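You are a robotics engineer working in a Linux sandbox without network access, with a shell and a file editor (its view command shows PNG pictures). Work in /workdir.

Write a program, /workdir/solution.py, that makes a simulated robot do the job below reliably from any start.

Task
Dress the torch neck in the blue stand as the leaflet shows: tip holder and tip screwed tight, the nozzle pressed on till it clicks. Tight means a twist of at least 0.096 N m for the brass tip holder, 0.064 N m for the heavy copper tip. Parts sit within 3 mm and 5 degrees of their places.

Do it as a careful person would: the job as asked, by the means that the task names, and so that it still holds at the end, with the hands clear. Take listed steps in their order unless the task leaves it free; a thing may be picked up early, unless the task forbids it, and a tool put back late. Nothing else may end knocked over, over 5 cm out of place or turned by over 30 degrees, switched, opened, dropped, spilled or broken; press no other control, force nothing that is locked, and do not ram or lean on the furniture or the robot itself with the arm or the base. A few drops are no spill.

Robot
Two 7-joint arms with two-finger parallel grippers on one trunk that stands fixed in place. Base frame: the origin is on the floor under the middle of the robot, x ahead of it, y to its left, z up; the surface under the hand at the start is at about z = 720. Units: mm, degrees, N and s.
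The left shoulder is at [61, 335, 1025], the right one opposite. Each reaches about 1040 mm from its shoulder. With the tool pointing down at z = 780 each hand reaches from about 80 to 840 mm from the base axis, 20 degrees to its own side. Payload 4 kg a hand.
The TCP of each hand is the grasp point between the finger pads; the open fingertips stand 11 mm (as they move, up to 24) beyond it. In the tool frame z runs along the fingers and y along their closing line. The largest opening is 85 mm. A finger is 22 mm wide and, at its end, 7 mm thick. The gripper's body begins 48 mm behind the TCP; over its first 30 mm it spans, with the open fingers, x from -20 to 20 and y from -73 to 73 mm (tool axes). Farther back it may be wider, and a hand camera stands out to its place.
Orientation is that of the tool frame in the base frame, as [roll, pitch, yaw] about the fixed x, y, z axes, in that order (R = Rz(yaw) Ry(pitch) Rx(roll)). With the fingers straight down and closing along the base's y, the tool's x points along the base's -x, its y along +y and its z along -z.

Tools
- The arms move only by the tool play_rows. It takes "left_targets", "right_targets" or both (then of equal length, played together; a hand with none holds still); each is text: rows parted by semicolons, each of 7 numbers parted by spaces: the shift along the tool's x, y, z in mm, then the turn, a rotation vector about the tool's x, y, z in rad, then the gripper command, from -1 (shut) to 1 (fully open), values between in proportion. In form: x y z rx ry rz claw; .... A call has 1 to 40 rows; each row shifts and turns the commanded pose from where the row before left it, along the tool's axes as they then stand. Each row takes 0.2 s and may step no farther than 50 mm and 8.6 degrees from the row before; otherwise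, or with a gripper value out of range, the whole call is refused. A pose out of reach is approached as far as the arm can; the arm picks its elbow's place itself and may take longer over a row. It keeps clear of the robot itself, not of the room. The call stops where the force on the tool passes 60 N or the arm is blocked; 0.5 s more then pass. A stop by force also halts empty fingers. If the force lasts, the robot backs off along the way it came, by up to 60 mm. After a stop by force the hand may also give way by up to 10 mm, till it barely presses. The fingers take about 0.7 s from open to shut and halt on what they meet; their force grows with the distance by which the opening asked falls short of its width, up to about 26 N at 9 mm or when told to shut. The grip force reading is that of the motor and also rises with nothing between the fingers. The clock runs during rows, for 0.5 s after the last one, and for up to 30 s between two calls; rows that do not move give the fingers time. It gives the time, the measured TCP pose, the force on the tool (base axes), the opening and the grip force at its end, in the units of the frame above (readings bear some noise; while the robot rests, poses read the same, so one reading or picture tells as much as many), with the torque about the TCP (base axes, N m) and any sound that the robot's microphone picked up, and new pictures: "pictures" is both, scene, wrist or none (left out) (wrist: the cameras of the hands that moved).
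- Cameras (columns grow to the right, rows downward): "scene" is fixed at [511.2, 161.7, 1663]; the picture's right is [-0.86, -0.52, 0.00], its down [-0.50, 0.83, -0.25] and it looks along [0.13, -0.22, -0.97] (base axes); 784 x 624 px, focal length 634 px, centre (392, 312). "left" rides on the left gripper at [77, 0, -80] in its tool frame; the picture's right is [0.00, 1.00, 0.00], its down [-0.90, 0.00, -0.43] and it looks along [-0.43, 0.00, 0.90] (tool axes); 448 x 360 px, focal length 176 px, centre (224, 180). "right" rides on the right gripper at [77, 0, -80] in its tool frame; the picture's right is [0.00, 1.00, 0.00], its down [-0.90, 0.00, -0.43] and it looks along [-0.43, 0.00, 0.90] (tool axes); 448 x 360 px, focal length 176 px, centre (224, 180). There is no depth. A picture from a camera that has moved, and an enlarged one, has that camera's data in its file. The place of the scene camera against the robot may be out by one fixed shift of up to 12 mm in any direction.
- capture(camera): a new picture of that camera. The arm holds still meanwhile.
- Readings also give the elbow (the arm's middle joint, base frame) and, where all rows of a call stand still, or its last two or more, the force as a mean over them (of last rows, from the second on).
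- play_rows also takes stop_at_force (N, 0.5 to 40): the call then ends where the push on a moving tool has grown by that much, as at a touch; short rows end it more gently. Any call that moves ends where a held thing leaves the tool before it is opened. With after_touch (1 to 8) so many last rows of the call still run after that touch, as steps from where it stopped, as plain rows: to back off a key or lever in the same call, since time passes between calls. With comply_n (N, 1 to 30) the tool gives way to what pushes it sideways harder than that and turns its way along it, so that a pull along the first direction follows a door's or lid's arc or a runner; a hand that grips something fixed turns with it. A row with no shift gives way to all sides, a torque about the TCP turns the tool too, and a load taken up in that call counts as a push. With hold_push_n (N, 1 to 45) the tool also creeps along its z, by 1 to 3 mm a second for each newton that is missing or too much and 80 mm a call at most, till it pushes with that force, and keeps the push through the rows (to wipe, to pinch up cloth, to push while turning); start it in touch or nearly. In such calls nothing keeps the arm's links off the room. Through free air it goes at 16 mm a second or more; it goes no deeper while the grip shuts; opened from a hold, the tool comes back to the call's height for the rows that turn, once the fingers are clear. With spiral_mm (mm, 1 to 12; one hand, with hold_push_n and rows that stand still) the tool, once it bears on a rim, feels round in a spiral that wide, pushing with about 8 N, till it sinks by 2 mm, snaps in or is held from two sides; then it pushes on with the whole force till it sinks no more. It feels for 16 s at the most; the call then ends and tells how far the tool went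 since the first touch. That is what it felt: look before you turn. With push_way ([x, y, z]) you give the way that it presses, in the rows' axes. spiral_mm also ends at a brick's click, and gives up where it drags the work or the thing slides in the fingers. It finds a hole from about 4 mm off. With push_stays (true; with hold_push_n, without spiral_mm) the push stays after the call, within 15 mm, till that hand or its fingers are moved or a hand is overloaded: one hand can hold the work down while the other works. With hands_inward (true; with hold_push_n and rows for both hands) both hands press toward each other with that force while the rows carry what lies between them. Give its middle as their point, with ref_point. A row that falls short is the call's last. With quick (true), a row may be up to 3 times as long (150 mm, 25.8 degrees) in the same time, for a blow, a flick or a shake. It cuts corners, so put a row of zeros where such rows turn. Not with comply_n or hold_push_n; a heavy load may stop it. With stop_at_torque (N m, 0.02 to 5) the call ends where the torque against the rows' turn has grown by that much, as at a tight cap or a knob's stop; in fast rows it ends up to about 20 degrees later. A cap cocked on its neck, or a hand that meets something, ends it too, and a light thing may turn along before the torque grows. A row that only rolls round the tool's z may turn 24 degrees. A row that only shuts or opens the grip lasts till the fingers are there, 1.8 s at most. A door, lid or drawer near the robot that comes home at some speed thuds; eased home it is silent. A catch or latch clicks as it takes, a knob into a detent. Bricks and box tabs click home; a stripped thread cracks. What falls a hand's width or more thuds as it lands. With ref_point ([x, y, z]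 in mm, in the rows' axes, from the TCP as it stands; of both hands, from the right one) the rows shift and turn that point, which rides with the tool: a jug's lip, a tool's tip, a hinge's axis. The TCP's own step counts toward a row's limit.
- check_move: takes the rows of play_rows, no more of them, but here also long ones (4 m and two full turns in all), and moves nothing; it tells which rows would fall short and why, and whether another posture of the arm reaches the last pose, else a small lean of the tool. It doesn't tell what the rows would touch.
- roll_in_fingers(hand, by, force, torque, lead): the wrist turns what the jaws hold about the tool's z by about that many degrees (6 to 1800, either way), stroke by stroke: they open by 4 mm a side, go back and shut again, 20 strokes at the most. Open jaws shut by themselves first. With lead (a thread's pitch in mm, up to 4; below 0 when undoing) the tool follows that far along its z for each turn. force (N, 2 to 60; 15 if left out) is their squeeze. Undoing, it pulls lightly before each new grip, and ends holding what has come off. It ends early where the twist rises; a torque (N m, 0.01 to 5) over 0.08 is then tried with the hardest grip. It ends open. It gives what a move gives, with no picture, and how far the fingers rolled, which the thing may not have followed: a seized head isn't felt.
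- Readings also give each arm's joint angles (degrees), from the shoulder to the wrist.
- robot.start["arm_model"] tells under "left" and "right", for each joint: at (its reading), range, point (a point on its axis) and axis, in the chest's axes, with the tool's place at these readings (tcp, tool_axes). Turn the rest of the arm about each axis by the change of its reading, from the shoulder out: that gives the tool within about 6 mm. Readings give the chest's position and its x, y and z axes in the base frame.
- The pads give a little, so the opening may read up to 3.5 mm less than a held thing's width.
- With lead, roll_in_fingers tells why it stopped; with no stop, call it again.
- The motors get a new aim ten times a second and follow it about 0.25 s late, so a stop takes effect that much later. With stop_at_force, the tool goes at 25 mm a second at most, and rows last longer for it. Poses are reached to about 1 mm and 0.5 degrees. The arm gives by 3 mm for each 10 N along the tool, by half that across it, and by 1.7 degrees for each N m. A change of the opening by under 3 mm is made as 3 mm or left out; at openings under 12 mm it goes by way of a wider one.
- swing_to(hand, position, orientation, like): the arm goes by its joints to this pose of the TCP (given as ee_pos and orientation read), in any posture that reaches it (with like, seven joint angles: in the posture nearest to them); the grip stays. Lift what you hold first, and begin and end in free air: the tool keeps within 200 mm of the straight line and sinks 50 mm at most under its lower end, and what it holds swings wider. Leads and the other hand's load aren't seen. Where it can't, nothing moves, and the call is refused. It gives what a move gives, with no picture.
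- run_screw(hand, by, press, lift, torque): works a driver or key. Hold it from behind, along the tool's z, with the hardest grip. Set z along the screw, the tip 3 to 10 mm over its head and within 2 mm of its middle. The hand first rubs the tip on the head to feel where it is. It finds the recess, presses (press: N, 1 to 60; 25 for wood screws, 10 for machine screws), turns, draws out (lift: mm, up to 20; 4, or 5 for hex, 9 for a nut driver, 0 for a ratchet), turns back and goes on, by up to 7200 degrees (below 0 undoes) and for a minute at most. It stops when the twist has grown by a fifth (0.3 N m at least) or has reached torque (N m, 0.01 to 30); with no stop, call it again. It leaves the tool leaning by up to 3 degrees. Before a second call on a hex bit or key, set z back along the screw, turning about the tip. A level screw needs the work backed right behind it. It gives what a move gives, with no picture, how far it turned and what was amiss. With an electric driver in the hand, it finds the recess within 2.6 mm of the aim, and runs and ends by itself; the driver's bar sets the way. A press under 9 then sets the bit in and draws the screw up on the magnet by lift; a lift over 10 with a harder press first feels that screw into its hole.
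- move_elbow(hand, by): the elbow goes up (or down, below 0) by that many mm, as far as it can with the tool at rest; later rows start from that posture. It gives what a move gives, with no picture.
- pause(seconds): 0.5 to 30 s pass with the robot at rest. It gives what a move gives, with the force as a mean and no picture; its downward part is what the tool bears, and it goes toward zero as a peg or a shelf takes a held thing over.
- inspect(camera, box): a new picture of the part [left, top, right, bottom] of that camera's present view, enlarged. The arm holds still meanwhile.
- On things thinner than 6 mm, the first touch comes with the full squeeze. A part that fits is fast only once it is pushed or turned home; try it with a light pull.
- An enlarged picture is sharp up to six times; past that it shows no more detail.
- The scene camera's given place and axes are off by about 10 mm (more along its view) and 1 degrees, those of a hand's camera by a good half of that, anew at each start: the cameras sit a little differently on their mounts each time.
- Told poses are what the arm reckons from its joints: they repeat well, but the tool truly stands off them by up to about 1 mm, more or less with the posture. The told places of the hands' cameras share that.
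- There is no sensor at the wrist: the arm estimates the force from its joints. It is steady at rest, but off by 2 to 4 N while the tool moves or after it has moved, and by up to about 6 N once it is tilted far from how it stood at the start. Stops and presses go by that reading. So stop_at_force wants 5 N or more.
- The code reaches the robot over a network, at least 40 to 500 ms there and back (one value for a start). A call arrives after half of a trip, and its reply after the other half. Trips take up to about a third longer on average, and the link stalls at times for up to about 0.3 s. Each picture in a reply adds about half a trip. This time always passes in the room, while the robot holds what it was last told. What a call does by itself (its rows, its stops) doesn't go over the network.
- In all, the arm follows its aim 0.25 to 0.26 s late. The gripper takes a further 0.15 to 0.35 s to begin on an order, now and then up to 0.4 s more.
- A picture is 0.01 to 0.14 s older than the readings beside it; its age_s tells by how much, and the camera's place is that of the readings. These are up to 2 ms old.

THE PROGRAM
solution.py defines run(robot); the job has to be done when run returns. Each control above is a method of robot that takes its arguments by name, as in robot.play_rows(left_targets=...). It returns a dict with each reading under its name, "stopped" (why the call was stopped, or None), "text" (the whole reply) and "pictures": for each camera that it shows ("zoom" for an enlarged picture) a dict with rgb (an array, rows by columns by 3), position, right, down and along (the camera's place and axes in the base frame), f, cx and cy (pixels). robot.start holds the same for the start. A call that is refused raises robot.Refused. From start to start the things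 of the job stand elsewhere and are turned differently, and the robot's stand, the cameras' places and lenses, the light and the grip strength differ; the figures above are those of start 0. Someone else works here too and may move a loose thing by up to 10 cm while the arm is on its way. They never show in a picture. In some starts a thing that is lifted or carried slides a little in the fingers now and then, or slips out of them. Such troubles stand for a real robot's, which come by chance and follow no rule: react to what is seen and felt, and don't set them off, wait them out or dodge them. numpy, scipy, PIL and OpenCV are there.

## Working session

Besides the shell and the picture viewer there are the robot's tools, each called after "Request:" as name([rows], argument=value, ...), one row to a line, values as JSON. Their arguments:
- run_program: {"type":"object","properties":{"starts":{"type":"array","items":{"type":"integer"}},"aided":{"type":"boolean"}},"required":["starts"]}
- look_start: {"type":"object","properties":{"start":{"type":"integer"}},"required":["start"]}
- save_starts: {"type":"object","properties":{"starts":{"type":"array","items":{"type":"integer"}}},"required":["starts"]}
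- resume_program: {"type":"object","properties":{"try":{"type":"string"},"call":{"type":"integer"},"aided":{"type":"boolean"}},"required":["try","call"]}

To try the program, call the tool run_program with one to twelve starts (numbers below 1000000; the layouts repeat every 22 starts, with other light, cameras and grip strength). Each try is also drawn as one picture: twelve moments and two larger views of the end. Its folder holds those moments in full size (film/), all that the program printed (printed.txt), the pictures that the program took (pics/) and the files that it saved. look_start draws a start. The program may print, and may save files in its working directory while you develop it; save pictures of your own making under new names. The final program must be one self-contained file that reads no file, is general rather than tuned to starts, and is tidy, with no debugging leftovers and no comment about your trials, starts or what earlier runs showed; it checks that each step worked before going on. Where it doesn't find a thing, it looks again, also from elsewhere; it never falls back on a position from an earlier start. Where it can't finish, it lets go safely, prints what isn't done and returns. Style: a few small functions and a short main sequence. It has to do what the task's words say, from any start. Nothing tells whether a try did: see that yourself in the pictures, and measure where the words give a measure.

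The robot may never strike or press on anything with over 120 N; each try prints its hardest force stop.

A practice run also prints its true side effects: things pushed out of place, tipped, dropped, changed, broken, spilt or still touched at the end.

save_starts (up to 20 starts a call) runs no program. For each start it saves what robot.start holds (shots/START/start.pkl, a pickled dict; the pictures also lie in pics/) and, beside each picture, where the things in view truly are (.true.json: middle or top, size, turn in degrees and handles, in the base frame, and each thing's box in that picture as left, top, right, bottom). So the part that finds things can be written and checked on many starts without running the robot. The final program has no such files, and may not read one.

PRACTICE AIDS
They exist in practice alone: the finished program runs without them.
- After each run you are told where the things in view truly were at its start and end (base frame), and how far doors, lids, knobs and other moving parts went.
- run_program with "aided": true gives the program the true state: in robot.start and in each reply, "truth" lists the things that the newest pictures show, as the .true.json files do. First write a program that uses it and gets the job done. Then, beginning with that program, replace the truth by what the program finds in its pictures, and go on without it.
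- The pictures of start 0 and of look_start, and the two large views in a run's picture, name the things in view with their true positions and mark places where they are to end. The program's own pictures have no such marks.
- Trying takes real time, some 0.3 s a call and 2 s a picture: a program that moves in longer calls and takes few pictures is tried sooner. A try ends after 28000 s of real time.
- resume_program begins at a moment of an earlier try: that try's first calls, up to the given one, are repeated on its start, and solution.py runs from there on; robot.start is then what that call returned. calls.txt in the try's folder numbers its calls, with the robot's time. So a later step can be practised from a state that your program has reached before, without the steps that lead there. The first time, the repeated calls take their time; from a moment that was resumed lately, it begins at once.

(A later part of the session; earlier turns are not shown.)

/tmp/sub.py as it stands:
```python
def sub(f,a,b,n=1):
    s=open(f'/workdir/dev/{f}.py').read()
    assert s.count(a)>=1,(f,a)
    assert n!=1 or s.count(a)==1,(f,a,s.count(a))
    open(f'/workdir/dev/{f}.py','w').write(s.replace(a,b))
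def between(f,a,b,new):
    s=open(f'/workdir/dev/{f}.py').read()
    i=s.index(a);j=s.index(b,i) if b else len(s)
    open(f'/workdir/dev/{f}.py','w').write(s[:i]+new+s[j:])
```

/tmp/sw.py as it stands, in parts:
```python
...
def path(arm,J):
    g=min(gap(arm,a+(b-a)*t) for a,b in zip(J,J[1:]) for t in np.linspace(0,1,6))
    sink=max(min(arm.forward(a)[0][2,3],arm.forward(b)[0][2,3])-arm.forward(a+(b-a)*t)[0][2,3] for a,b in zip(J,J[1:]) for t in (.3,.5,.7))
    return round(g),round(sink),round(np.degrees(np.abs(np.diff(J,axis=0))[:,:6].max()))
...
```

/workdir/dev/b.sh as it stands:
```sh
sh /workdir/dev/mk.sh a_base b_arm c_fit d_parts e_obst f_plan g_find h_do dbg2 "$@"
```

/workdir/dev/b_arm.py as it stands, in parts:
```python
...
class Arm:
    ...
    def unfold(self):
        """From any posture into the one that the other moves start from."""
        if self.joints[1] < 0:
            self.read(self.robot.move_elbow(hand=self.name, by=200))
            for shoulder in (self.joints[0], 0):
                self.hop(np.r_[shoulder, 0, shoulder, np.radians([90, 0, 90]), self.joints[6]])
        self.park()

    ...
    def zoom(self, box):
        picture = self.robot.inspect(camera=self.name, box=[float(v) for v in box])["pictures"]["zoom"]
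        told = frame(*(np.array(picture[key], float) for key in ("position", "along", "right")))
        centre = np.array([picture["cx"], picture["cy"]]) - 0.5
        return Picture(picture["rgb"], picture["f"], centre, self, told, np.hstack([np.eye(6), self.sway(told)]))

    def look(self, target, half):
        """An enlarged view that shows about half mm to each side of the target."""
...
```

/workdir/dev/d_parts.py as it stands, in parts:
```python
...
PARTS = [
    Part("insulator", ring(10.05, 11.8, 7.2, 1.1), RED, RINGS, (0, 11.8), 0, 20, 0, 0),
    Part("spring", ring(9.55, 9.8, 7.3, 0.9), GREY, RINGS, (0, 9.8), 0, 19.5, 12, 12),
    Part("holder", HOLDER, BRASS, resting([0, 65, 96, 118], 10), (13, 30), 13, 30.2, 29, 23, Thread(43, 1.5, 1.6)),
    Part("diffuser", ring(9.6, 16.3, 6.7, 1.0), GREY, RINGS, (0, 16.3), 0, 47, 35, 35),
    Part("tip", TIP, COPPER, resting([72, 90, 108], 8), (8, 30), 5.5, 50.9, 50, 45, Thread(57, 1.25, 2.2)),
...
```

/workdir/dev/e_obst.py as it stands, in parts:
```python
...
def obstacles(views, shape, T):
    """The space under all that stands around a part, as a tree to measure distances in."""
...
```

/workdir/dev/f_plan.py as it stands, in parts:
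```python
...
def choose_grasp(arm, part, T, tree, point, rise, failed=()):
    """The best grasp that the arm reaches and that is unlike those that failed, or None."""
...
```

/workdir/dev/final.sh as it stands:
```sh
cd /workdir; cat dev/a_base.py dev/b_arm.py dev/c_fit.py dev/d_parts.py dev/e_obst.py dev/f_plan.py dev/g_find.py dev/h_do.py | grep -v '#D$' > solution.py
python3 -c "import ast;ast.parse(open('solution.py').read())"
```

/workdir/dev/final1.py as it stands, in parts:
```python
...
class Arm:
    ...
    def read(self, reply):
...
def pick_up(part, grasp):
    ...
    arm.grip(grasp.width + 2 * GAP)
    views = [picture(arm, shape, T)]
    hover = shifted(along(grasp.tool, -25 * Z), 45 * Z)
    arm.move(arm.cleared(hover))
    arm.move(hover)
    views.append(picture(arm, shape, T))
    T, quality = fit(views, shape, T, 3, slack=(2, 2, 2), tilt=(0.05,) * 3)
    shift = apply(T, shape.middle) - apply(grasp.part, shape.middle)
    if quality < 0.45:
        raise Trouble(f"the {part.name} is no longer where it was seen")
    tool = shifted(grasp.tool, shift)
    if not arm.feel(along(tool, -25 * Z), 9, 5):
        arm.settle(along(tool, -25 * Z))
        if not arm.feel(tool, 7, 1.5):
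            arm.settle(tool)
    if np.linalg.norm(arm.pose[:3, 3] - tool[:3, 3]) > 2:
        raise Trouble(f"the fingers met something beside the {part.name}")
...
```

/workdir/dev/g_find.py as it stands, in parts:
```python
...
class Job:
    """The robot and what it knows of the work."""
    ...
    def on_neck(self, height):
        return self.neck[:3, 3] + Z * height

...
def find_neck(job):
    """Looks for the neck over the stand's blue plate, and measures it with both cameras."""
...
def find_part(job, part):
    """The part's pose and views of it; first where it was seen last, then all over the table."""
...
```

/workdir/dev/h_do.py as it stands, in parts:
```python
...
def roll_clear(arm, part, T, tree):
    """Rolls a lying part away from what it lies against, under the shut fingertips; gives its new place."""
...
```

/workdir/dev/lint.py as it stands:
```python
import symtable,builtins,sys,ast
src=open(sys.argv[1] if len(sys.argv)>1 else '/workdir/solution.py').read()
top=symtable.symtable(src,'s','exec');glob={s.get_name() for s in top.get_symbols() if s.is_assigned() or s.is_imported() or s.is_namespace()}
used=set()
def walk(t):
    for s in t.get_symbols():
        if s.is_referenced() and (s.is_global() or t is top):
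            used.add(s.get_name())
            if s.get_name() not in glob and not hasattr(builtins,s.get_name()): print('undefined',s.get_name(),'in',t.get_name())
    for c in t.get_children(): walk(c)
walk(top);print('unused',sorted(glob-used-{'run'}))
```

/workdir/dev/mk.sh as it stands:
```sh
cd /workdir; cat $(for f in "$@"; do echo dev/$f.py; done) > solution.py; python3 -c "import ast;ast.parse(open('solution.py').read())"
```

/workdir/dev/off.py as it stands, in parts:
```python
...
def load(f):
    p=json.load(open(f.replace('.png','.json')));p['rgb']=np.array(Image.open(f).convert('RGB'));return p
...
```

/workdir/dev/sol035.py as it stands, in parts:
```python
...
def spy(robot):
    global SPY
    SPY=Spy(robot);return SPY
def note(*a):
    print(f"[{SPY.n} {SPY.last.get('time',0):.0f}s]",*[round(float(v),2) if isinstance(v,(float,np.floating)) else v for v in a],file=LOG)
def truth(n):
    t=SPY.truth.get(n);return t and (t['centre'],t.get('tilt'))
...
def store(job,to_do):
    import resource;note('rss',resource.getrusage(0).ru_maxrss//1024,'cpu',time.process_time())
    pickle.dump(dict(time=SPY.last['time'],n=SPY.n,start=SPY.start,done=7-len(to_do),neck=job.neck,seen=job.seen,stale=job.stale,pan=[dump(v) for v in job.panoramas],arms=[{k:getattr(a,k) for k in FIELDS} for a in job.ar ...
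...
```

```bash
cd /workdir; python3 - <<'E'
exec(open('/tmp/sub.py').read())
sub('h_do','if quality < 0.45:','if quality < 0.36:')
E
sh dev/final.sh; python3 dev/lint.py; awk 'length>120' solution.py | wc -l; wc -l solution.py; diff dev/final1.py solution.py; cp solution.py dev/final2.py; free -m | head -2
```

```text
unused []
0
1394 solution.py
21a22
> RACK = np.array([240.0, 475.0])         # the near corner of the tall rack, as near as it ever stands on the left
206a208,212
>     def nears_rack(self, joints):
>         T, _, elbow = self.forward(joints)
>         limbs = np.linspace(elbow, [self.pivots[1], apply(T, -HAND * Z)], 20)[..., :2]
>         return np.linalg.norm(np.maximum((limbs - RACK) * [1, -1], 0), axis=2).min() < 60
> 
208,209c214,215
<         """Whether a posture has the wrist unflipped and the elbow up and not out to the side."""
<         if joints is None:
---
>         """Whether a posture is clear of the rack, with the wrist unflipped and the elbow up and not out to the side."""
>         if joints is None or self.nears_rack(joints):
313a320,322
>             while joints is not None and self.nears_rack(joints) and T[1, 3] > -100:
>                 T = shifted(T, -35 * Y)
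>                 joints = self.descend(T, guess)
600a610,614
>     @property
>     def fringe(self):
>         """The colour along its edges: the polished nozzle mirrors whatever it lies on."""
>         return ANY if self.shape is NOZZLE else self.colour
> 
683c697
<     return distinct[:6]
---
>     return distinct[:12]
969c983
<             guesses = [T for _, T in matches(wide, kind.shape, kind.colour, kind.poses, places)[:8]]
---
>             guesses = [T for _, T in matches(wide, kind.shape, kind.fringe, kind.poses, places)[:8]]
979c993,994
<     arm, middle = job.nearer(place), np.array([min(place[0], 810) - 30, place[1], 1015])
---
>     arm, ahead = job.nearer(place), np.clip(place[0], 510, 810) - 30
>     middle = np.array([ahead, np.clip(place[1], -500, 190 + 0.3 * ahead), 1015])
1006,1007c1021,1022
<             view, part.shape, part.colour, part.poses, TABLE + 10, likely_places(job, view, part))]
<         for _ in places[:4]:
---
>             view, part.shape, part.fringe, part.poses, TABLE + 10, likely_places(job, view, part))]
>         for _ in places[:6]:
1011c1026,1027
<                 best = best_of([best, examine(job, part, item[1])])
---
>                 with suppress(*job.mishaps):
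>                     best = best_of([best, examine(job, part, item[1])])
1046c1062
<     if quality < 0.45:
---
>     if quality < 0.36:
               total        used        free      shared  buff/cache   available
Mem:            3984         404        2853          13         995        3580
```

Request:
run_program(starts=[50,51,52,53,54,55,56,57,58,59])

```text
start 50: the program ran to its end; ended at 1548 s after 942 calls; force stops 0; side effects: none; picture: runs/040_start50/film.png
truly, at the start (base frame, mm): blue torch neck stand middle [664.0, 77.0, 774.0], turned -145.0 degrees; red neck insulator middle [713.0, 254.0, 726.0], turned -55.0 degrees; steel nozzle spring middle [626.0, 241.0, 725.0], turned -177.0 degrees; white gas diffuser middle [682.0, -38.0, 740.0], turned 15.0 degrees; brass tip holder middle [512.0, 299.0, 728.0], turned 99.0 degrees; heavy copper tip middle [796.0, -68.0, 726.0], turned -88.0 degrees; conical nozzle middle [689.0, -174.0, 734.0], turned -87.0 degrees; small parts board middle [699.0, 341.0, 729.0], turned -102.0 degrees; small spares board middle [622.0, -83.0, 734.0], turned -89.0 degrees; folded blue t-shirt middle [677.0, 617.0, 749.0], turned -89.0 degrees; blue work t-shirt middle [682.0, -342.0, 768.0], its own corners (two of the hem, then the upper outer ends) [[674.0, -248.0, 728.0], [701.0, -353.0, 726.0], [553.0, -262.0, 736.0], [742.0, -273.0, 725.0]], the middle of its top edge [650.0, -453.0, 729.0], 12% lying open; folded blue t-shirt middle [682.0, 622.0, 729.0], turned -91.0 degrees; grey laundry tray middle [660.0, -350.0, 750.0], turned 180.0 degrees
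truly, at the end (base frame, mm): blue torch neck stand middle [664.0, 77.0, 774.0], turned -145.0 degrees; red neck insulator middle [639.0, 60.0, 804.0], turned 72.0 degrees; steel nozzle spring middle [639.0, 60.0, 815.0], turned -94.0 degrees; brass tip holder middle [639.0, 60.0, 835.0], turned 124.0 degrees; heavy copper tip middle [639.0, 60.0, 861.0], turned 179.0 degrees; conical nozzle middle [639.0, 59.0, 840.0], turned -40.0 degrees; blue work t-shirt middle [682.0, -342.0, 768.0], its own corners (two of the hem, then the upper outer ends) [[674.0, -248.0, 728.0], [701.0, -353.0, 726.0], [553.0, -262.0, 736.0], [742.0, -273.0, 725.0]], the middle of its top edge [650.0, -453.0, 729.0], 12% lying open; grey laundry tray middle [660.0, -350.0, 750.0], turned 180.0 degrees; small parts board middle [699.0, 341.0, 729.0], turned -102.0 degrees; folded blue t-shirt middle [677.0, 617.0, 749.0], turned -89.0 degrees; folded blue t-shirt middle [682.0, 622.0, 729.0], turned -91.0 degrees; small spares board middle [622.0, -83.0, 734.0], turned -89.0 degrees

start 51: the program ran to its end; ended at 2198 s after 1139 calls; force stops 0; side effects: none; picture: runs/040_start51/film.png
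truly, at the start (base frame, mm): blue torch neck stand middle [696.0, -72.0, 774.0], turned 81.0 degrees; red neck insulator middle [678.0, 104.0, 726.0], turned -113.0 degrees; steel nozzle spring middle [640.0, 262.0, 725.0], turned 1.0 degrees; white gas diffuser middle [732.0, -190.0, 728.0], turned 34.0 degrees; brass tip holder middle [725.0, 159.0, 728.0], turned -178.0 degrees; heavy copper tip middle [719.0, -339.0, 738.0], turned 88.0 degrees; conical nozzle middle [519.0, -231.0, 733.0], turned 160.0 degrees; small parts board middle [615.0, 188.0, 729.0], turned -90.0 degrees; small spares board middle [701.0, -296.0, 734.0], turned -89.0 degrees; blue work t-shirt middle [682.0, -492.0, 768.0], its own corners (two of the hem, then the upper outer ends) [[674.0, -398.0, 728.0], [701.0, -503.0, 726.0], [553.0, -412.0, 736.0], [742.0, -423.0, 725.0]], the middle of its top edge [650.0, -603.0, 729.0], 12% lying open; grey laundry tray middle [660.0, -500.0, 750.0], turned 180.0 degrees
truly, at the end (base frame, mm): blue torch neck stand middle [696.0, -72.0, 774.0], turned 81.0 degrees; red neck insulator middle [700.0, -43.0, 804.0], turned 11.0 degrees; steel nozzle spring middle [701.0, -43.0, 815.0], turned -46.0 degrees; white gas diffuser middle [701.0, -43.0, 841.0], turned -94.0 degrees; brass tip holder middle [701.0, -43.0, 835.0], turned -167.0 degrees; heavy copper tip middle [701.0, -43.0, 861.0], turned -167.0 degrees; conical nozzle middle [701.0, -43.0, 840.0], turned -155.0 degrees; blue work t-shirt middle [682.0, -492.0, 768.0], its own corners (two of the hem, then the upper outer ends) [[674.0, -398.0, 728.0], [701.0, -503.0, 726.0], [553.0, -412.0, 736.0], [742.0, -423.0, 725.0]], the middle of its top edge [650.0, -603.0, 729.0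], 12% lying open; folded blue t-shirt middle [677.0, 467.0, 749.0], turned -89.0 degrees; folded blue t-shirt middle [682.0, 472.0, 729.0], turned -91.0 degrees; grey laundry tray middle [660.0, -500.0, 750.0], turned 180.0 degrees; small spares board middle [701.0, -296.0, 734.0], turned -89.0 degrees; small parts board middle [615.0, 188.0, 729.0], turned -90.0 degrees
Trying again with the spring: the part slipped out of the fingers
Trying again with the diffuser: the part slipped out of the fingers

start 52: the program ran to its end; ended at 1623 s after 980 calls; force stops 0; side effects: none; picture: runs/040_start52/film.png
truly, at the start (base frame, mm): blue torch neck stand middle [734.0, 58.0, 774.0], turned -98.0 degrees; red neck insulator middle [568.0, 216.0, 738.0], turned -65.0 degrees; steel nozzle spring middle [517.0, 212.0, 731.0], turned 49.0 degrees; white gas diffuser middle [631.0, -282.0, 728.0], turned -180.0 degrees; brass tip holder middle [582.0, 288.0, 740.0], turned -161.0 degrees; heavy copper tip middle [727.0, -133.0, 726.0], turned -162.0 degrees; conical nozzle middle [640.0, -132.0, 739.0], turned 140.0 degrees; small spares board middle [655.0, -215.0, 734.0], turned -90.0 degrees; small parts board middle [590.0, 254.0, 729.0], turned -103.0 degrees; folded blue t-shirt middle [677.0, 517.0, 749.0], turned -89.0 degrees; folded blue t-shirt middle [682.0, 522.0, 729.0], turned -91.0 degrees; blue work t-shirt middle [682.0, -442.0, 768.0], its own corners (two of the hem, then the upper outer ends) [[674.0, -348.0, 728.0], [701.0, -453.0, 726.0], [553.0, -362.0, 736.0], [742.0, -373.0, 725.0]], the middle of its top edge [650.0, -553.0, 729.0], 12% lying open; grey laundry tray middle [660.0, -450.0, 750.0], turned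 180.0 degrees
truly, at the end (base frame, mm): blue torch neck stand middle [734.0, 59.0, 774.0], turned -99.0 degrees; red neck insulator middle [729.0, 29.0, 804.0], turned -56.0 degrees; steel nozzle spring middle [729.0, 29.0, 815.0], turned 129.0 degrees; brass tip holder middle [729.0, 29.0, 835.0], turned 155.0 degrees; heavy copper tip middle [729.0, 29.0, 861.0], turned 152.0 degrees; conical nozzle middle [728.0, 29.0, 840.0], turned -135.0 degrees; blue work t-shirt middle [682.0, -442.0, 768.0], its own corners (two of the hem, then the upper outer ends) [[674.0, -348.0, 728.0], [701.0, -453.0, 726.0], [553.0, -362.0, 736.0], [742.0, -373.0, 725.0]], the middle of its top edge [650.0, -553.0, 729.0], 12% lying open; grey laundry tray middle [660.0, -450.0, 750.0], turned 180.0 degrees; small parts board middle [590.0, 254.0, 729.0], turned -103.0 degrees; folded blue t-shirt middle [677.0, 517.0, 749.0], turned -89.0 degrees; folded blue t-shirt middle [682.0, 522.0, 729.0], turned -91.0 degrees; small spares board middle [655.0, -215.0, 734.0], turned -90.0 degrees

start 53: the program ran to its end; ended at 1496 s after 812 calls; force stops 0; side effects: none; picture: runs/040_start53/film.png
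truly, at the start (base frame, mm): blue torch neck stand middle [639.0, -32.0, 774.0], turned 66.0 degrees; red neck insulator middle [547.0, 232.0, 726.0], turned -72.0 degrees; steel nozzle spring middle [634.0, 150.0, 725.0], turned 18.0 degrees; white gas diffuser middle [800.0, -122.0, 728.0], turned -103.0 degrees; brass tip holder middle [711.0, 290.0, 734.0], turned 97.0 degrees; heavy copper tip middle [606.0, -230.0, 738.0], turned 60.0 degrees; conical nozzle middle [699.0, -266.0, 745.0], turned 48.0 degrees; small parts board middle [699.0, 231.0, 729.0], turned -89.0 degrees; small spares board middle [699.0, -218.0, 734.0], turned -102.0 degrees; blue work t-shirt middle [682.0, -442.0, 768.0], its own corners (two of the hem, then the upper outer ends) [[674.0, -348.0, 728.0], [701.0, -453.0, 726.0], [553.0, -362.0, 736.0], [742.0, -373.0, 725.0]], the middle of its top edge [650.0, -553.0, 729.0], 12% lying open; grey laundry tray middle [660.0, -450.0, 750.0], turned 180.0 degrees; folded blue t-shirt middle [677.0, 517.0, 749.0], turned -89.0 degrees; folded blue t-shirt middle [682.0, 522.0, 729.0], turned -91.0 degrees
truly, at the end (base frame, mm): blue torch neck stand middle [639.0, -32.0, 774.0], turned 66.0 degrees; red neck insulator middle [651.0, -5.0, 804.0], turned -46.0 degrees; steel nozzle spring middle [652.0, -5.0, 815.0], turned -67.0 degrees; white gas diffuser middle [651.0, -5.0, 841.0], turned -73.0 degrees; brass tip holder middle [651.0, -5.0, 835.0], turned 145.0 degrees; heavy copper tip middle [651.0, -5.0, 861.0], turned -139.0 degrees; conical nozzle middle [652.0, -5.0, 840.0], turned -138.0 degrees; blue work t-shirt middle [682.0, -442.0, 768.0], its own corners (two of the hem, then the upper outer ends) [[674.0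, -348.0, 728.0], [701.0, -453.0, 726.0], [553.0, -362.0, 736.0], [742.0, -373.0, 725.0]], the middle of its top edge [650.0, -553.0, 729.0], 12% lying open; grey laundry tray middle [660.0, -450.0, 750.0], turned 180.0 degrees; folded blue t-shirt middle [677.0, 517.0, 749.0], turned -89.0 degrees; folded blue t-shirt middle [682.0, 522.0, 729.0], turned -91.0 degrees; small parts board middle [699.0, 231.0, 729.0], turned -89.0 degrees; small spares board middle [699.0, -218.0, 734.0], turned -102.0 degrees

start 54: the program ran to its end; ended at 1456 s after 1040 calls; force stops 0; side effects: none; picture: runs/040_start54/film.png
truly, at the start (base frame, mm): blue torch neck stand middle [675.0, -135.0, 774.0], turned 174.0 degrees; red neck insulator middle [702.0, 88.0, 738.0], turned 161.0 degrees; steel nozzle spring middle [735.0, 60.0, 731.0], turned -140.0 degrees; white gas diffuser middle [787.0, -293.0, 728.0], turned 177.0 degrees; brass tip holder middle [563.0, 227.0, 728.0], turned 102.0 degrees; heavy copper tip middle [784.0, -233.0, 726.0], turned 20.0 degrees; conical nozzle middle [538.0, -397.0, 733.0], turned 55.0 degrees; small parts board middle [704.0, 135.0, 729.0], turned -112.0 degrees; small spares board middle [617.0, -282.0, 734.0], turned -90.0 degrees; folded blue t-shirt middle [677.0, 417.0, 749.0], turned -89.0 degrees; folded blue t-shirt middle [682.0, 422.0, 729.0], turned -91.0 degrees; blue work t-shirt middle [682.0, -542.0, 768.0], its own corners (two of the hem, then the upper outer ends) [[674.0, -448.0, 728.0], [701.0, -553.0, 726.0], [553.0, -462.0, 736.0], [742.0, -473.0, 725.0]], the middle of its top edge [650.0, -653.0, 729.0], 12% lying open
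truly, at the end (base frame, mm): blue torch neck stand middle [675.0, -135.0, 774.0], turned 174.0 degrees; red neck insulator middle [646.0, -20.0, 726.0], turned 14.0 degrees; steel nozzle spring middle [577.0, 42.0, 725.0], turned -11.0 degrees; white gas diffuser middle [787.0, -293.0, 728.0], turned 177.0 degrees; brass tip holder middle [563.0, 227.0, 728.0], turned 102.0 degrees; heavy copper tip middle [784.0, -233.0, 726.0], turned 20.0 degrees; conical nozzle middle [538.0, -397.0, 733.0], turned 55.0 degrees; folded blue t-shirt middle [677.0, 417.0, 749.0], turned -89.0 degrees; small spares board middle [617.0, -282.0, 734.0], turned -90.0 degrees; folded blue t-shirt middle [682.0, 422.0, 729.0], turned -91.0 degrees; blue work t-shirt middle [682.0, -542.0, 768.0], its own corners (two of the hem, then the upper outer ends) [[674.0, -448.0, 728.0], [701.0, -553.0, 726.0], [553.0, -462.0, 736.0], [742.0, -473.0, 725.0]], the middle of its top edge [650.0, -653.0, 729.0], 12% lying open; grey laundry tray middle [660.0, -550.0, 750.0], turned 180.0 degrees; small parts board middle [704.0, 135.0, 729.0], turned -112.0 degrees
Trying again with the spring: the spring is stuck 7 mm too high
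Trying again with the spring: the part slipped out of the fingers
Trying again with the spring: the neck is not under the spring
Trying again with the spring: the spring has turned in the fingers
Trying again with the spring: the spring has turned in the fingers
Trying again with the spring: the spring has turned in the fingers
Trying again with the spring: the part slipped out of the fingers
Trying again with the spring: the neck is not under the spring
Trying again with the spring: the neck is not under the spring
Not done: spring, holder, diffuser, tip, nozzle, as the spring could not be fitted.

start 55: the program ran to its end; ended at 2292 s after 1208 calls; force stops 0; side effects: none; picture: runs/040_start55/film.png
truly, at the start (base frame, mm): blue torch neck stand middle [727.0, -127.0, 774.0], turned -29.0 degrees; red neck insulator middle [620.0, 195.0, 726.0], turned -102.0 degrees; steel nozzle spring middle [645.0, 156.0, 725.0], turned -6.0 degrees; white gas diffuser middle [767.0, -293.0, 740.0], turned 10.0 degrees; brass tip holder middle [771.0, 105.0, 728.0], turned -161.0 degrees; heavy copper tip middle [535.0, -230.0, 726.0], turned 170.0 degrees; conical nozzle middle [716.0, -415.0, 733.0], turned -93.0 degrees; small parts board middle [649.0, 54.0, 729.0], turned -95.0 degrees; small spares board middle [691.0, -324.0, 734.0], turned -73.0 degrees; folded blue t-shirt middle [677.0, 417.0, 749.0], turned -89.0 degrees; folded blue t-shirt middle [682.0, 422.0, 729.0], turned -91.0 degrees
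truly, at the end (base frame, mm): blue torch neck stand middle [727.0, -127.0, 774.0], turned -29.0 degrees; red neck insulator middle [754.0, -141.0, 804.0], turned -20.0 degrees; steel nozzle spring middle [754.0, -141.0, 815.0], turned 12.0 degrees; white gas diffuser middle [753.0, -141.0, 841.0], turned -60.0 degrees; brass tip holder middle [754.0, -141.0, 835.0], turned 146.0 degrees; heavy copper tip middle [754.0, -141.0, 861.0], turned -172.0 degrees; conical nozzle middle [716.0, -408.0, 733.0], turned -93.0 degrees; folded blue t-shirt middle [677.0, 417.0, 749.0], turned -89.0 degrees; folded blue t-shirt middle [682.0, 422.0, 729.0], turned -91.0 degrees; blue work t-shirt middle [682.0, -542.0, 768.0], its own corners (two of the hem, then the upper outer ends) [[674.0, -448.0, 728.0], [701.0, -553.0, 726.0], [553.0, -462.0, 736.0], [742.0, -473.0, 725.0]], the middle of its top edge [650.0, -653.0, 729.0], 12% lying open; small spares board middle [691.0, -324.0, 734.0], turned -73.0 degrees; grey laundry tray middle [660.0, -550.0, 750.0], turned 180.0 degrees
Trying again with the spring: the fingers met something beside the spring
Not done: nozzle, as the nozzle could not be fitted.

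start 56: the program ran to its end; ended at 1560 s after 971 calls; force stops 0; side effects: none; picture: runs/040_start56/film.png
truly, at the start (base frame, mm): blue torch neck stand middle [715.0, -62.0, 774.0], turned 126.0 degrees; red neck insulator middle [760.0, 270.0, 726.0], turned 42.0 degrees; steel nozzle spring middle [747.0, 157.0, 737.0], turned -103.0 degrees; white gas diffuser middle [666.0, -342.0, 728.0], turned 36.0 degrees; brass tip holder middle [565.0, 110.0, 728.0], turned -4.0 degrees; heavy copper tip middle [589.0, -251.0, 726.0], turned -107.0 degrees; conical nozzle middle [649.0, -121.0, 733.0], turned 72.0 degrees; small spares board middle [705.0, -265.0, 734.0], turned -90.0 degrees; blue work t-shirt middle [732.0, -492.0, 768.0], its own corners (two of the hem, then the upper outer ends) [[724.0, -398.0, 728.0], [751.0, -503.0, 726.0], [603.0, -412.0, 736.0], [792.0, -423.0, 725.0]], the middle of its top edge [700.0, -603.0, 729.0], 12% lying open; grey laundry tray middle [710.0, -500.0, 750.0], turned 180.0 degrees
truly, at the end (base frame, mm): blue torch neck stand middle [715.0, -62.0, 774.0], turned 126.0 degrees; red neck insulator middle [698.0, -38.0, 804.0], turned 44.0 degrees; steel nozzle spring middle [697.0, -37.0, 815.0], turned -60.0 degrees; white gas diffuser middle [698.0, -37.0, 841.0], turned -158.0 degrees; brass tip holder middle [697.0, -38.0, 835.0], turned 161.0 degrees; heavy copper tip middle [697.0, -38.0, 861.0], turned -163.0 degrees; conical nozzle middle [698.0, -38.0, 841.0], turned -170.0 degrees; blue work t-shirt middle [732.0, -492.0, 768.0], its own corners (two of the hem, then the upper outer ends) [[724.0, -398.0, 728.0], [751.0, -503.0, 726.0], [603.0, -412.0, 736.0],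 [792.0, -423.0, 725.0]], the middle of its top edge [700.0, -603.0, 729.0], 12% lying open; folded blue t-shirt middle [727.0, 467.0, 749.0], turned -89.0 degrees; grey laundry tray middle [710.0, -500.0, 750.0], turned 180.0 degrees; folded blue t-shirt middle [732.0, 472.0, 729.0], turned -91.0 degrees; small spares board middle [706.0, -265.0, 734.0], turned -90.0 degrees
Trying again with the holder: the fingers missed the holder

start 57: the program ran to its end; ended at 1703 s after 962 calls; force stops 0; side effects: none; picture: runs/040_start57/film.png
truly, at the start (base frame, mm): blue torch neck stand middle [708.0, -13.0, 774.0], turned -168.0 degrees; red neck insulator middle [681.0, 299.0, 738.0], turned 10.0 degrees; steel nozzle spring middle [610.0, 157.0, 725.0], turned 82.0 degrees; white gas diffuser middle [733.0, -131.0, 740.0], turned 4.0 degrees; brass tip holder middle [775.0, 301.0, 728.0], turned 127.0 degrees; heavy copper tip middle [520.0, -136.0, 726.0], turned 116.0 degrees; conical nozzle middle [718.0, -288.0, 734.0], turned 146.0 degrees; small spares board middle [706.0, -184.0, 734.0], turned -67.0 degrees; small parts board middle [662.0, 251.0, 729.0], turned -94.0 degrees; blue work t-shirt middle [682.0, -442.0, 768.0], its own corners (two of the hem, then the upper outer ends) [[674.0, -348.0, 728.0], [701.0, -453.0, 726.0], [553.0, -362.0, 736.0], [742.0, -373.0, 725.0]], the middle of its top edge [650.0, -553.0, 729.0], 12% lying open; grey laundry tray middle [660.0, -450.0, 750.0], turned 180.0 degrees; folded blue t-shirt middle [677.0, 517.0, 749.0], turned -89.0 degrees
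truly, at the end (base frame, mm): blue torch neck stand middle [708.0, -13.0, 774.0], turned -168.0 degrees; red neck insulator middle [678.0, -19.0, 804.0], turned -11.0 degrees; steel nozzle spring middle [678.0, -19.0, 815.0], turned 83.0 degrees; white gas diffuser middle [678.0, -19.0, 841.0], turned 155.0 degrees; brass tip holder middle [678.0, -19.0, 835.0], turned 149.0 degrees; heavy copper tip middle [678.0, -19.0, 861.0], turned -159.0 degrees; conical nozzle middle [678.0, -20.0, 840.0], turned -13.0 degrees; blue work t-shirt middle [682.0, -442.0, 768.0], its own corners (two of the hem, then the upper outer ends) [[674.0, -348.0, 728.0], [701.0, -453.0, 726.0], [553.0, -362.0, 736.0], [742.0, -373.0, 725.0]], the middle of its top edge [650.0, -553.0, 729.0], 12% lying open; grey laundry tray middle [660.0, -450.0, 750.0], turned 180.0 degrees; folded blue t-shirt middle [677.0, 517.0, 749.0], turned -89.0 degrees; folded blue t-shirt middle [682.0, 522.0, 729.0], turned -91.0 degrees; small parts board middle [662.0, 251.0, 729.0], turned -94.0 degrees; small spares board middle [706.0, -184.0, 734.0], turned -67.0 degrees
Trying again with the insulator: the part slipped out of the fingers

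start 58: the program ran to its end; ended at 1690 s after 1143 calls; force stops 0; side effects: none; picture: runs/040_start58/film.png
truly, at the start (base frame, mm): blue torch neck stand middle [701.0, 37.0, 774.0], turned -16.0 degrees; red neck insulator middle [774.0, 204.0, 726.0], turned -153.0 degrees; steel nozzle spring middle [591.0, 236.0, 737.0], turned -129.0 degrees; white gas diffuser middle [671.0, -144.0, 728.0], turned 144.0 degrees; brass tip holder middle [598.0, 144.0, 728.0], turned -55.0 degrees; heavy copper tip middle [627.0, -121.0, 726.0], turned 78.0 degrees; conical nozzle middle [509.0, -228.0, 734.0], turned -131.0 degrees; small parts board middle [615.0, 221.0, 729.0], turned -76.0 degrees; folded blue t-shirt middle [676.0, 518.0, 749.0], turned -89.0 degrees; folded blue t-shirt middle [682.0, 522.0, 729.0], turned -91.0 degrees; small spares board middle [697.0, -251.0, 734.0], turned -95.0 degrees
truly, at the end (base frame, mm): blue torch neck stand middle [701.0, 38.0, 774.0], turned -16.0 degrees; red neck insulator middle [730.0, 29.0, 804.0], turned 169.0 degrees; steel nozzle spring middle [730.0, 30.0, 815.0], turned 84.0 degrees; white gas diffuser middle [730.0, 29.0, 841.0], turned -91.0 degrees; brass tip holder middle [730.0, 29.0, 835.0], turned 37.0 degrees; heavy copper tip middle [730.0, 29.0, 861.0], turned 152.0 degrees; conical nozzle middle [730.0, 29.0, 840.0], turned -106.0 degrees; blue work t-shirt middle [683.0, -442.0, 768.0], its own corners (two of the hem, then the upper outer ends) [[674.0, -348.0, 728.0], [702.0, -452.0, 726.0], [554.0, -361.0, 736.0], [742.0, -373.0, 725.0]], the middle of its top edge [650.0, -552.0, 729.0], 12% lying open; grey laundry tray middle [660.0, -450.0, 750.0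], turned 180.0 degrees; folded blue t-shirt middle [676.0, 518.0, 749.0], turned -89.0 degrees; folded blue t-shirt middle [682.0, 522.0, 729.0], turned -91.0 degrees; small parts board middle [615.0, 221.0, 729.0], turned -76.0 degrees; small spares board middle [697.0, -251.0, 734.0], turned -95.0 degrees
Trying again with the tip: the part slipped out of the fingers
Trying again with the nozzle: the nozzle has shifted in the fingers

start 59: the program ran to its end; ended at 1868 s after 906 calls; force stops 0; side effects: none; picture: runs/040_start59/film.png
truly, at the start (base frame, mm): blue torch neck stand middle [657.0, 18.0, 774.0], turned -80.0 degrees; red neck insulator middle [537.0, 330.0, 726.0], turned 43.0 degrees; steel nozzle spring middle [487.0, 188.0, 725.0], turned -5.0 degrees; white gas diffuser middle [728.0, -172.0, 740.0], turned 3.0 degrees; brass tip holder middle [782.0, 281.0, 728.0], turned 53.0 degrees; heavy copper tip middle [607.0, -206.0, 738.0], turned 147.0 degrees; conical nozzle middle [710.0, -236.0, 733.0], turned -52.0 degrees; small spares board middle [648.0, -153.0, 734.0], turned -82.0 degrees; small parts board middle [605.0, 214.0, 729.0], turned -80.0 degrees; blue work t-shirt middle [682.0, -392.0, 768.0], its own corners (two of the hem, then the upper outer ends) [[674.0, -298.0, 728.0], [701.0, -403.0, 726.0], [553.0, -312.0, 736.0], [742.0, -323.0, 725.0]], the middle of its top edge [650.0, -503.0, 729.0], 12% lying open; grey laundry tray middle [660.0, -400.0, 750.0], turned 180.0 degrees
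truly, at the end (base frame, mm): blue torch neck stand middle [657.0, 18.0, 774.0], turned -80.0 degrees; red neck insulator middle [662.0, -12.0, 804.0], turned 74.0 degrees; steel nozzle spring middle [662.0, -11.0, 815.0], turned -31.0 degrees; white gas diffuser middle [662.0, -12.0, 841.0], turned 48.0 degrees; brass tip holder middle [662.0, -11.0, 835.0], turned 150.0 degrees; heavy copper tip middle [662.0, -11.0, 861.0], turned -140.0 degrees; conical nozzle middle [662.0, -11.0, 840.0], turned -107.0 degrees; blue work t-shirt middle [682.0, -392.0, 768.0], its own corners (two of the hem, then the upper outer ends) [[674.0, -298.0, 728.0], [701.0, -403.0, 726.0], [553.0, -312.0, 736.0], [742.0, -323.0, 725.0]], the middle of its top edge [650.0, -503.0, 729.0], 12% lying open; grey laundry tray middle [660.0, -401.0, 750.0], turned 180.0 degrees; small parts board middle [605.0, 214.0, 729.0], turned -80.0 degrees; folded blue t-shirt middle [677.0, 567.0, 749.0], turned -89.0 degrees; folded blue t-shirt middle [682.0, 572.0, 729.0], turned -91.0 degrees; small spares board middle [648.0, -153.0, 734.0], turned -82.0 degrees
```

```bash
cd /workdir; cat > /tmp/list.py <<'E'
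import glob,json,os,sys,numpy as np
from PIL import Image,ImageDraw
run,lo,hi=sys.argv[1],int(sys.argv[2]),int(sys.argv[3]);cols=int(sys.argv[4]) if len(sys.argv)>4 else 8;W=1800//cols;H=W*360//448
fs=[f for f in sorted(glob.glob(f'/workdir/runs/{run}/pics/*zoom.png'),key=lambda f:int(os.path.basename(f).split('_')[0])) if lo<=int(os.path.basename(f).split('_')[0])<=hi]
keep=[]
for f in fs:
    p=json.load(open(f.replace('.png','.json')))
    if p['f']>760 or len(sys.argv)>5: keep.append((f,p))
S=Image.new('RGB',(W*cols,H*((len(keep)+cols-1)//cols)))
for i,(f,p) in enumerate(keep):
    im=Image.open(f).convert('RGB').resize((W,H),Image.LANCZOS);ImageDraw.Draw(im).text((3,3),os.path.basename(f)[:4]+str(np.round(p['position']).astype(int).tolist()),fill=(255,255,0));S.paste(im,(i%cols*W,i//cols*H))
S.save('/tmp/a.png');print(len(fs),len(keep))
E
python3 /tmp/list.py 040_start54 118 400 8; ls runs/040_start54/pics | wc -l
```

```text
69 49
688
```

View /tmp/a.png

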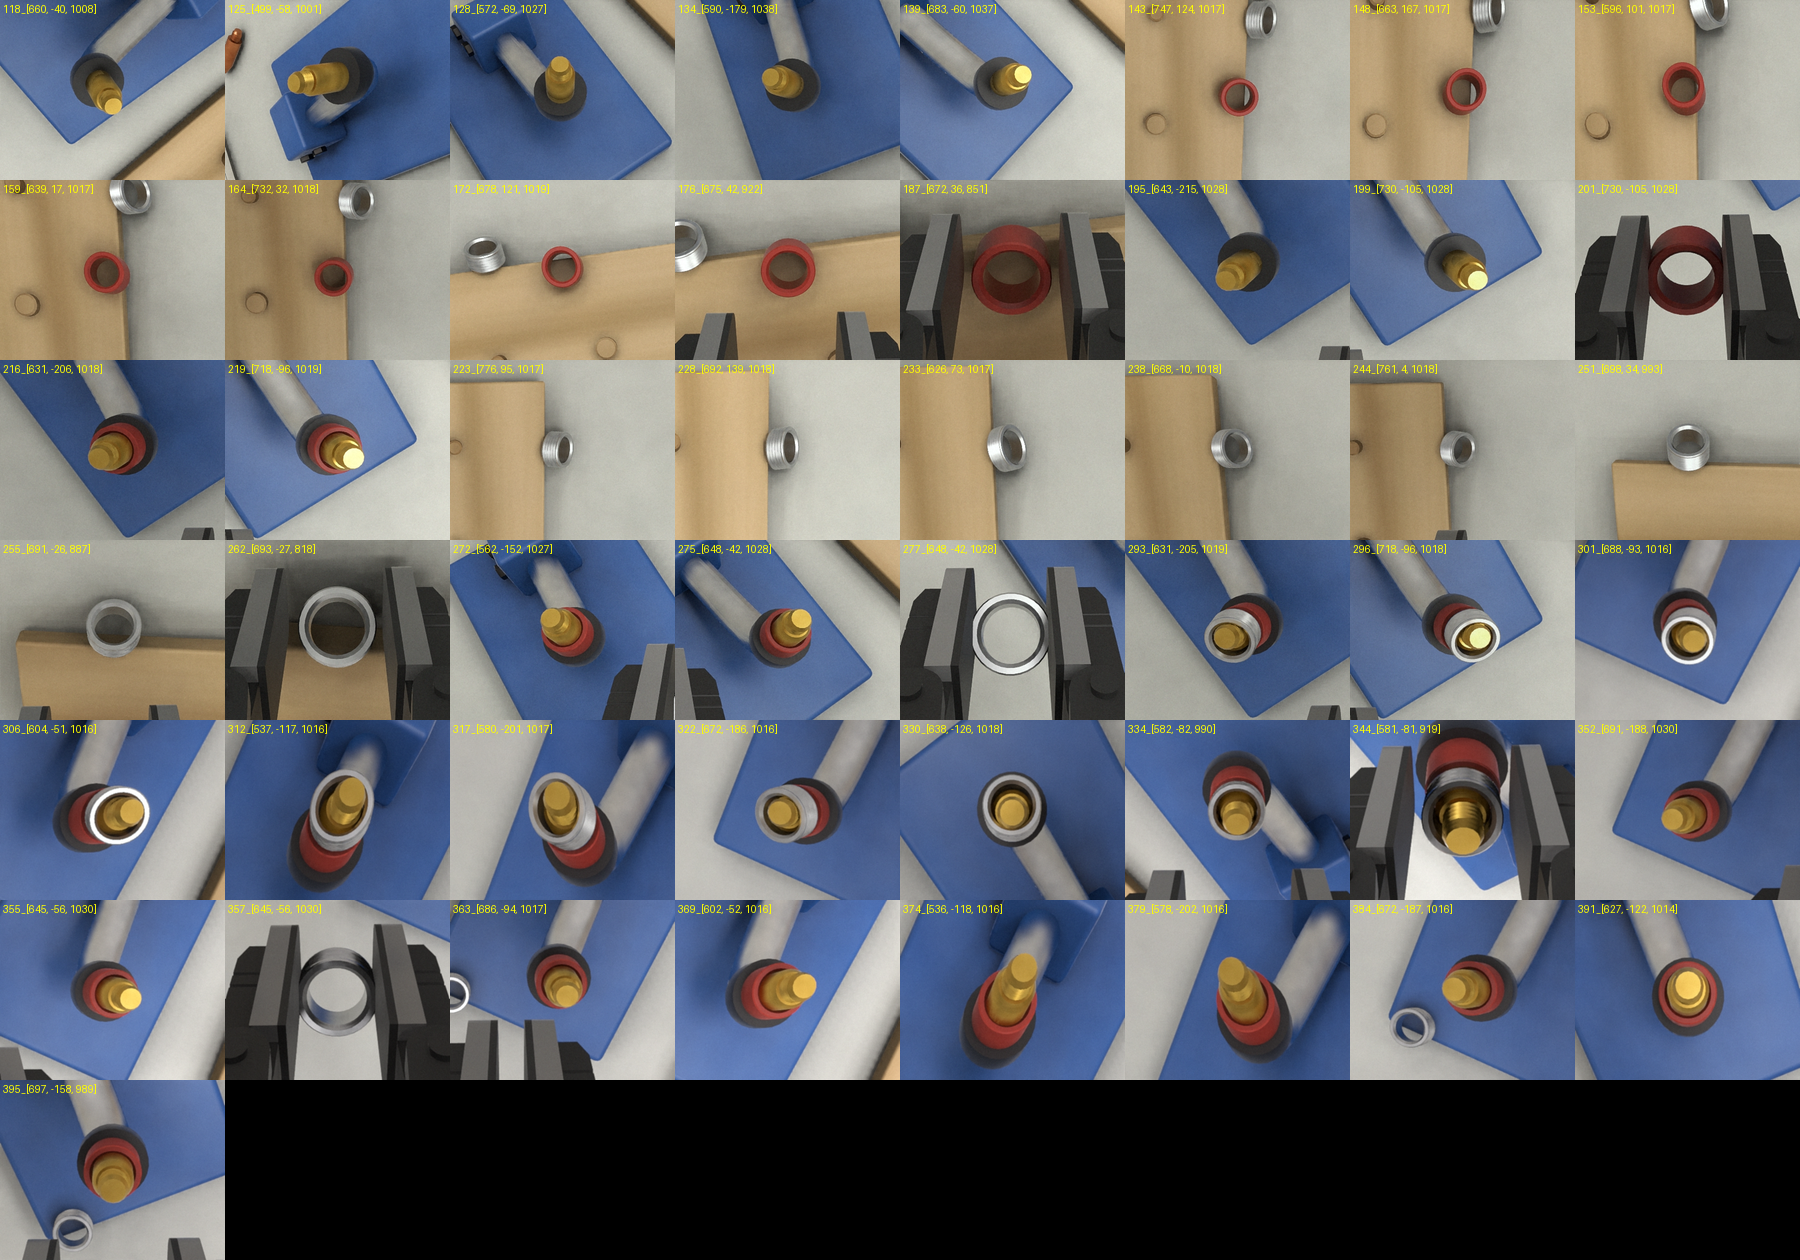

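```bash
cd /workdir; ls runs/040_start55/pics/*zoom.png | xargs -n1 basename | cut -d_ -f1 | sort -n | tail -100 | tr '\n' ' '; grep -E "(identify|candidates) nozzle|grasp|rolling|laid" runs/035_start33/log.txt | tail -14 | cut -c1-200; python3 /tmp/list.py 040_start55 820 1300 10 all
```

```text
734 738 745 755 758 760 777 780 941 944 948 950 953 955 958 960 963 965 968 970 984 986 989 991 995 997 1000 1002 1005 1007 1021 1023 1026 1028 1031 1033 1036 1038 1041 1043 1058 1060 1063 1065 1068 1070 1073 1075 1078 1080 1095 1097 1100 1102 1105 1107 1110 1112 1115 1117 1132 1134 1137 1139 1142 1144 1147 1149 1152 1154 1168 1170 1173 1175 1179 1181 1184 1186 1189 1191 1205 1207 1210 1212 1215 1217 1220 1222 1225 1227 1242 1244 1247 1249 1252 1254 1257 1259 1262 1264 [497 867s] grasp [('right', 0.85, True, 12, 12)]
[563 968s] grasp [('right', 1.75, True, 8, 84)]
[886 1464s] candidates nozzle [(0.76, 717.0, -418.0), (0.51, 632.0, -411.0), (0.75, 645.0, 157.0), (0.57, 502.0, -518.0), (0.52, 460.0, 343.0)]
[911 1518s] identify nozzle [ 716.72 -417.74  730.  ] [ 716.2  -415.65  731.45] [-1.    0.05 -0.02] {'nozzle': 0.57}
[911 1518s] grasp [('right', 16.41, False, 12, 90)]
[916 1557s] rolling 0.57 [ 0.7  1.2 -0.8]
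[947 1598s] identify nozzle [ 716.58 -407.66  731.45] [ 716.72 -408.84  731.21] [-1.    0.05 -0.  ] {'nozzle': 0.61}
[947 1598s] grasp [('right', 17.15, True, 36, 60)]
[952 1635s] rolling 1.33 [ 0.8  1.4 -1.8]
[983 1676s] identify nozzle [ 717.1  -400.85  731.21] [ 716.95 -404.56  731.53] [-1.    0.05  0.  ] {'nozzle': 0.64}
[983 1676s] grasp [('right', 6.36, False, 20, 90)]
[1008 1745s] laid [578. -74. 720.] -1.06
[1038 1780s] identify nozzle [578. -74. 728.] [582.92 -71.99 731.83] [ 0.46 -0.89 -0.01] {'nozzle': 0.65}
[1038 1780s] grasp [('right', 0.37, True, 0, 90)]
92 92
```

View /tmp/a.png

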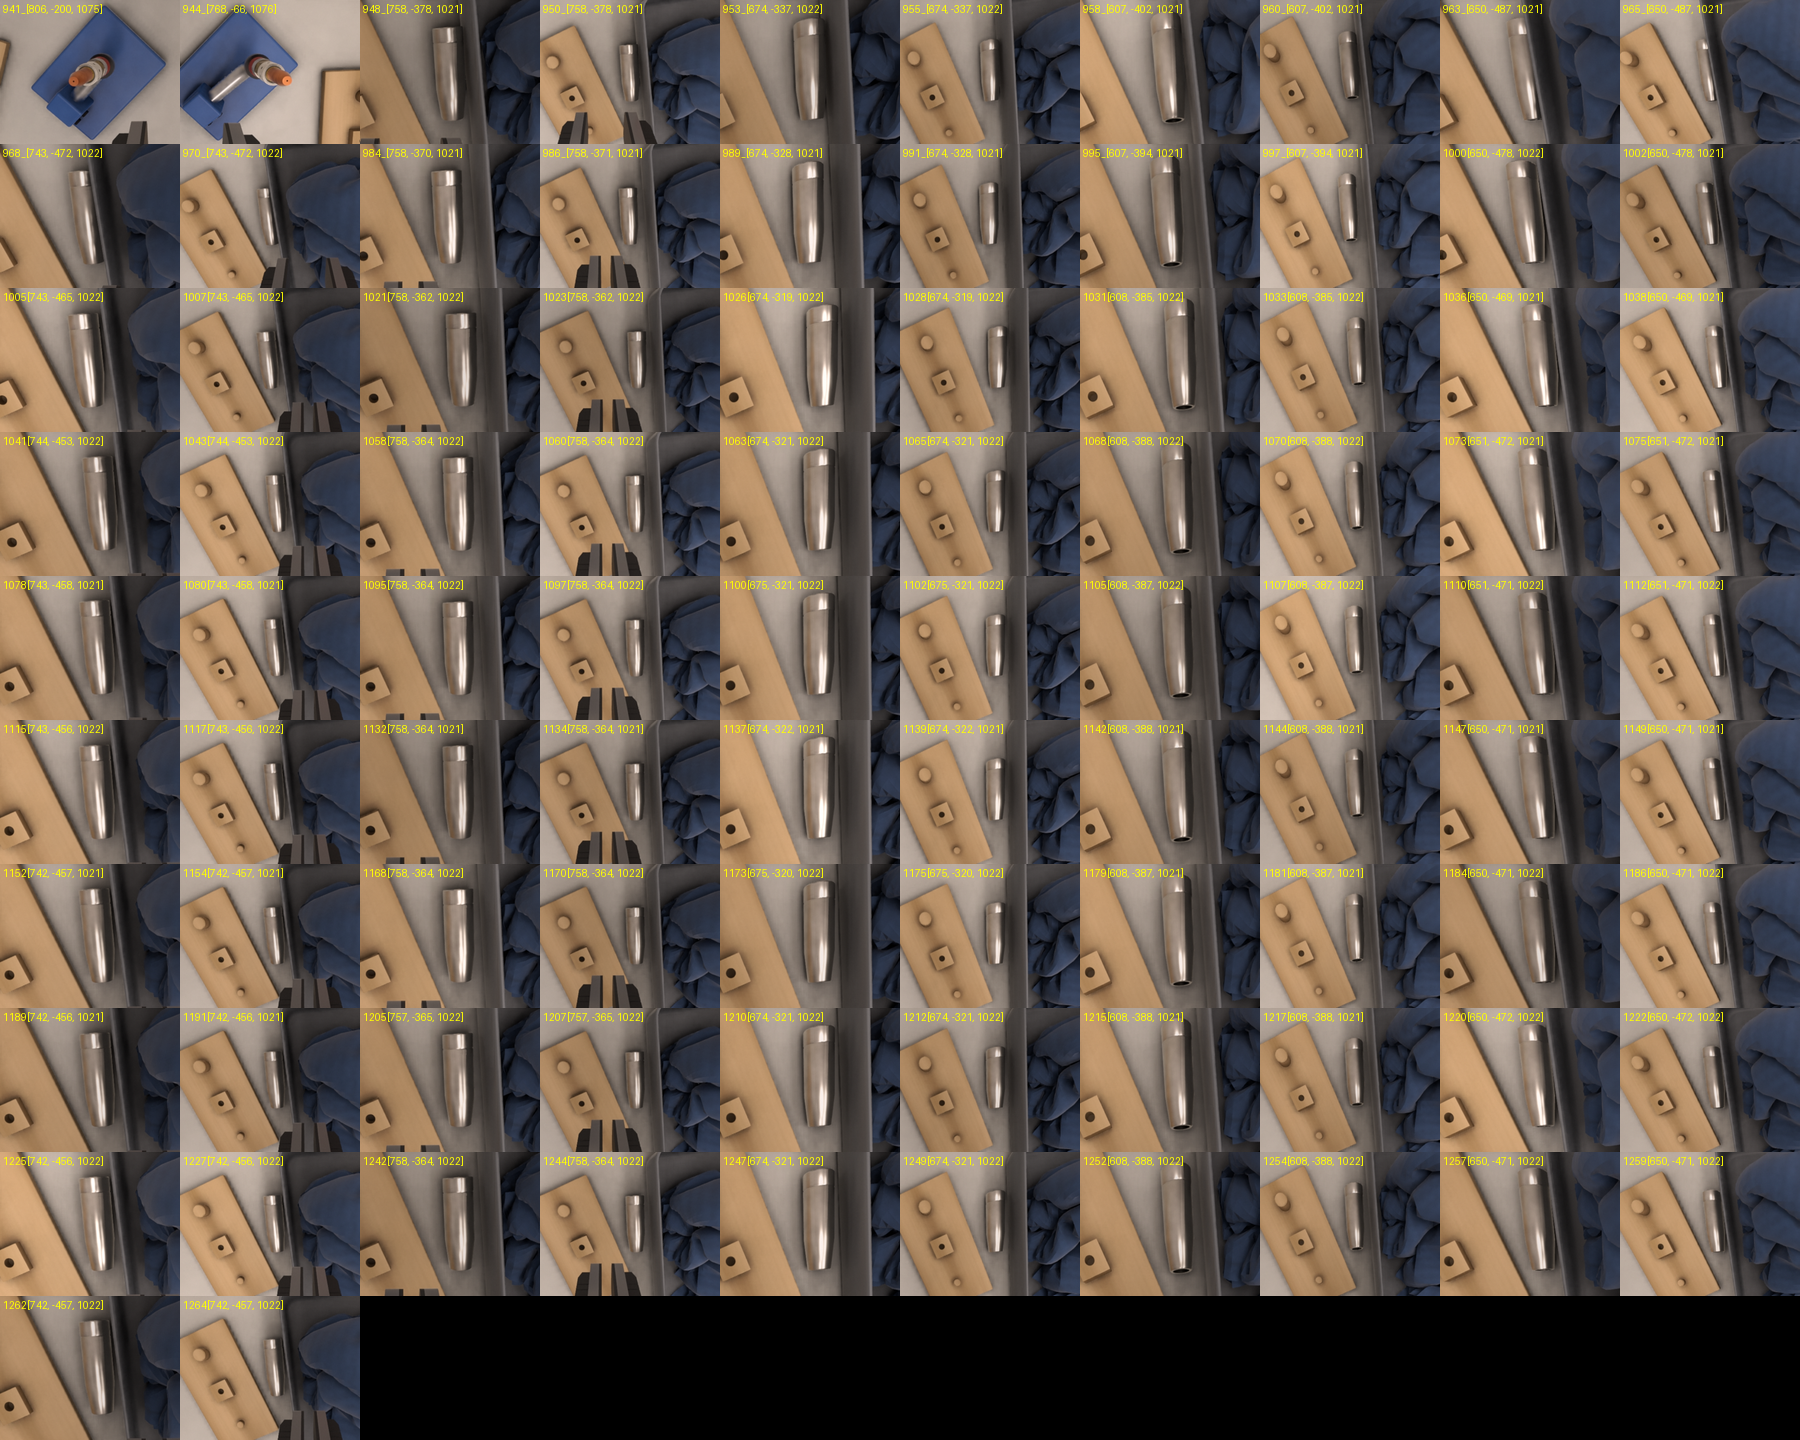

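```bash
cd /workdir; cat > dev/x3.py <<'E'


def run(robot):
    robot = spy(robot)
    job = Job(robot)
    for arm in job.arms:
        arm.unfold()
    find_neck(job)
    store(job, PARTS + [0])
    part = PARTS[5]
    job.seen['nozzle'] = np.array([716, -415, 733.])
    for _ in range(3):
        T, views = find_part(job, part)
        note('truth', truth('nozzle'))
        tree = obstacles(views, part.shape, T)
        grasp = choose_grasp(job.arms[1], part, T, tree, job.on_neck(part.perch), 60, [])
        note('grasp', grasp and grasp.cost)
        job.seen[part.name] = roll_clear(job.arms[1], part, T, tree)
    job.arms[1].look(job.seen['nozzle'], 100); note('truth', truth('nozzle'))
E
sh dev/b.sh x3
```

```text
(no output)
```

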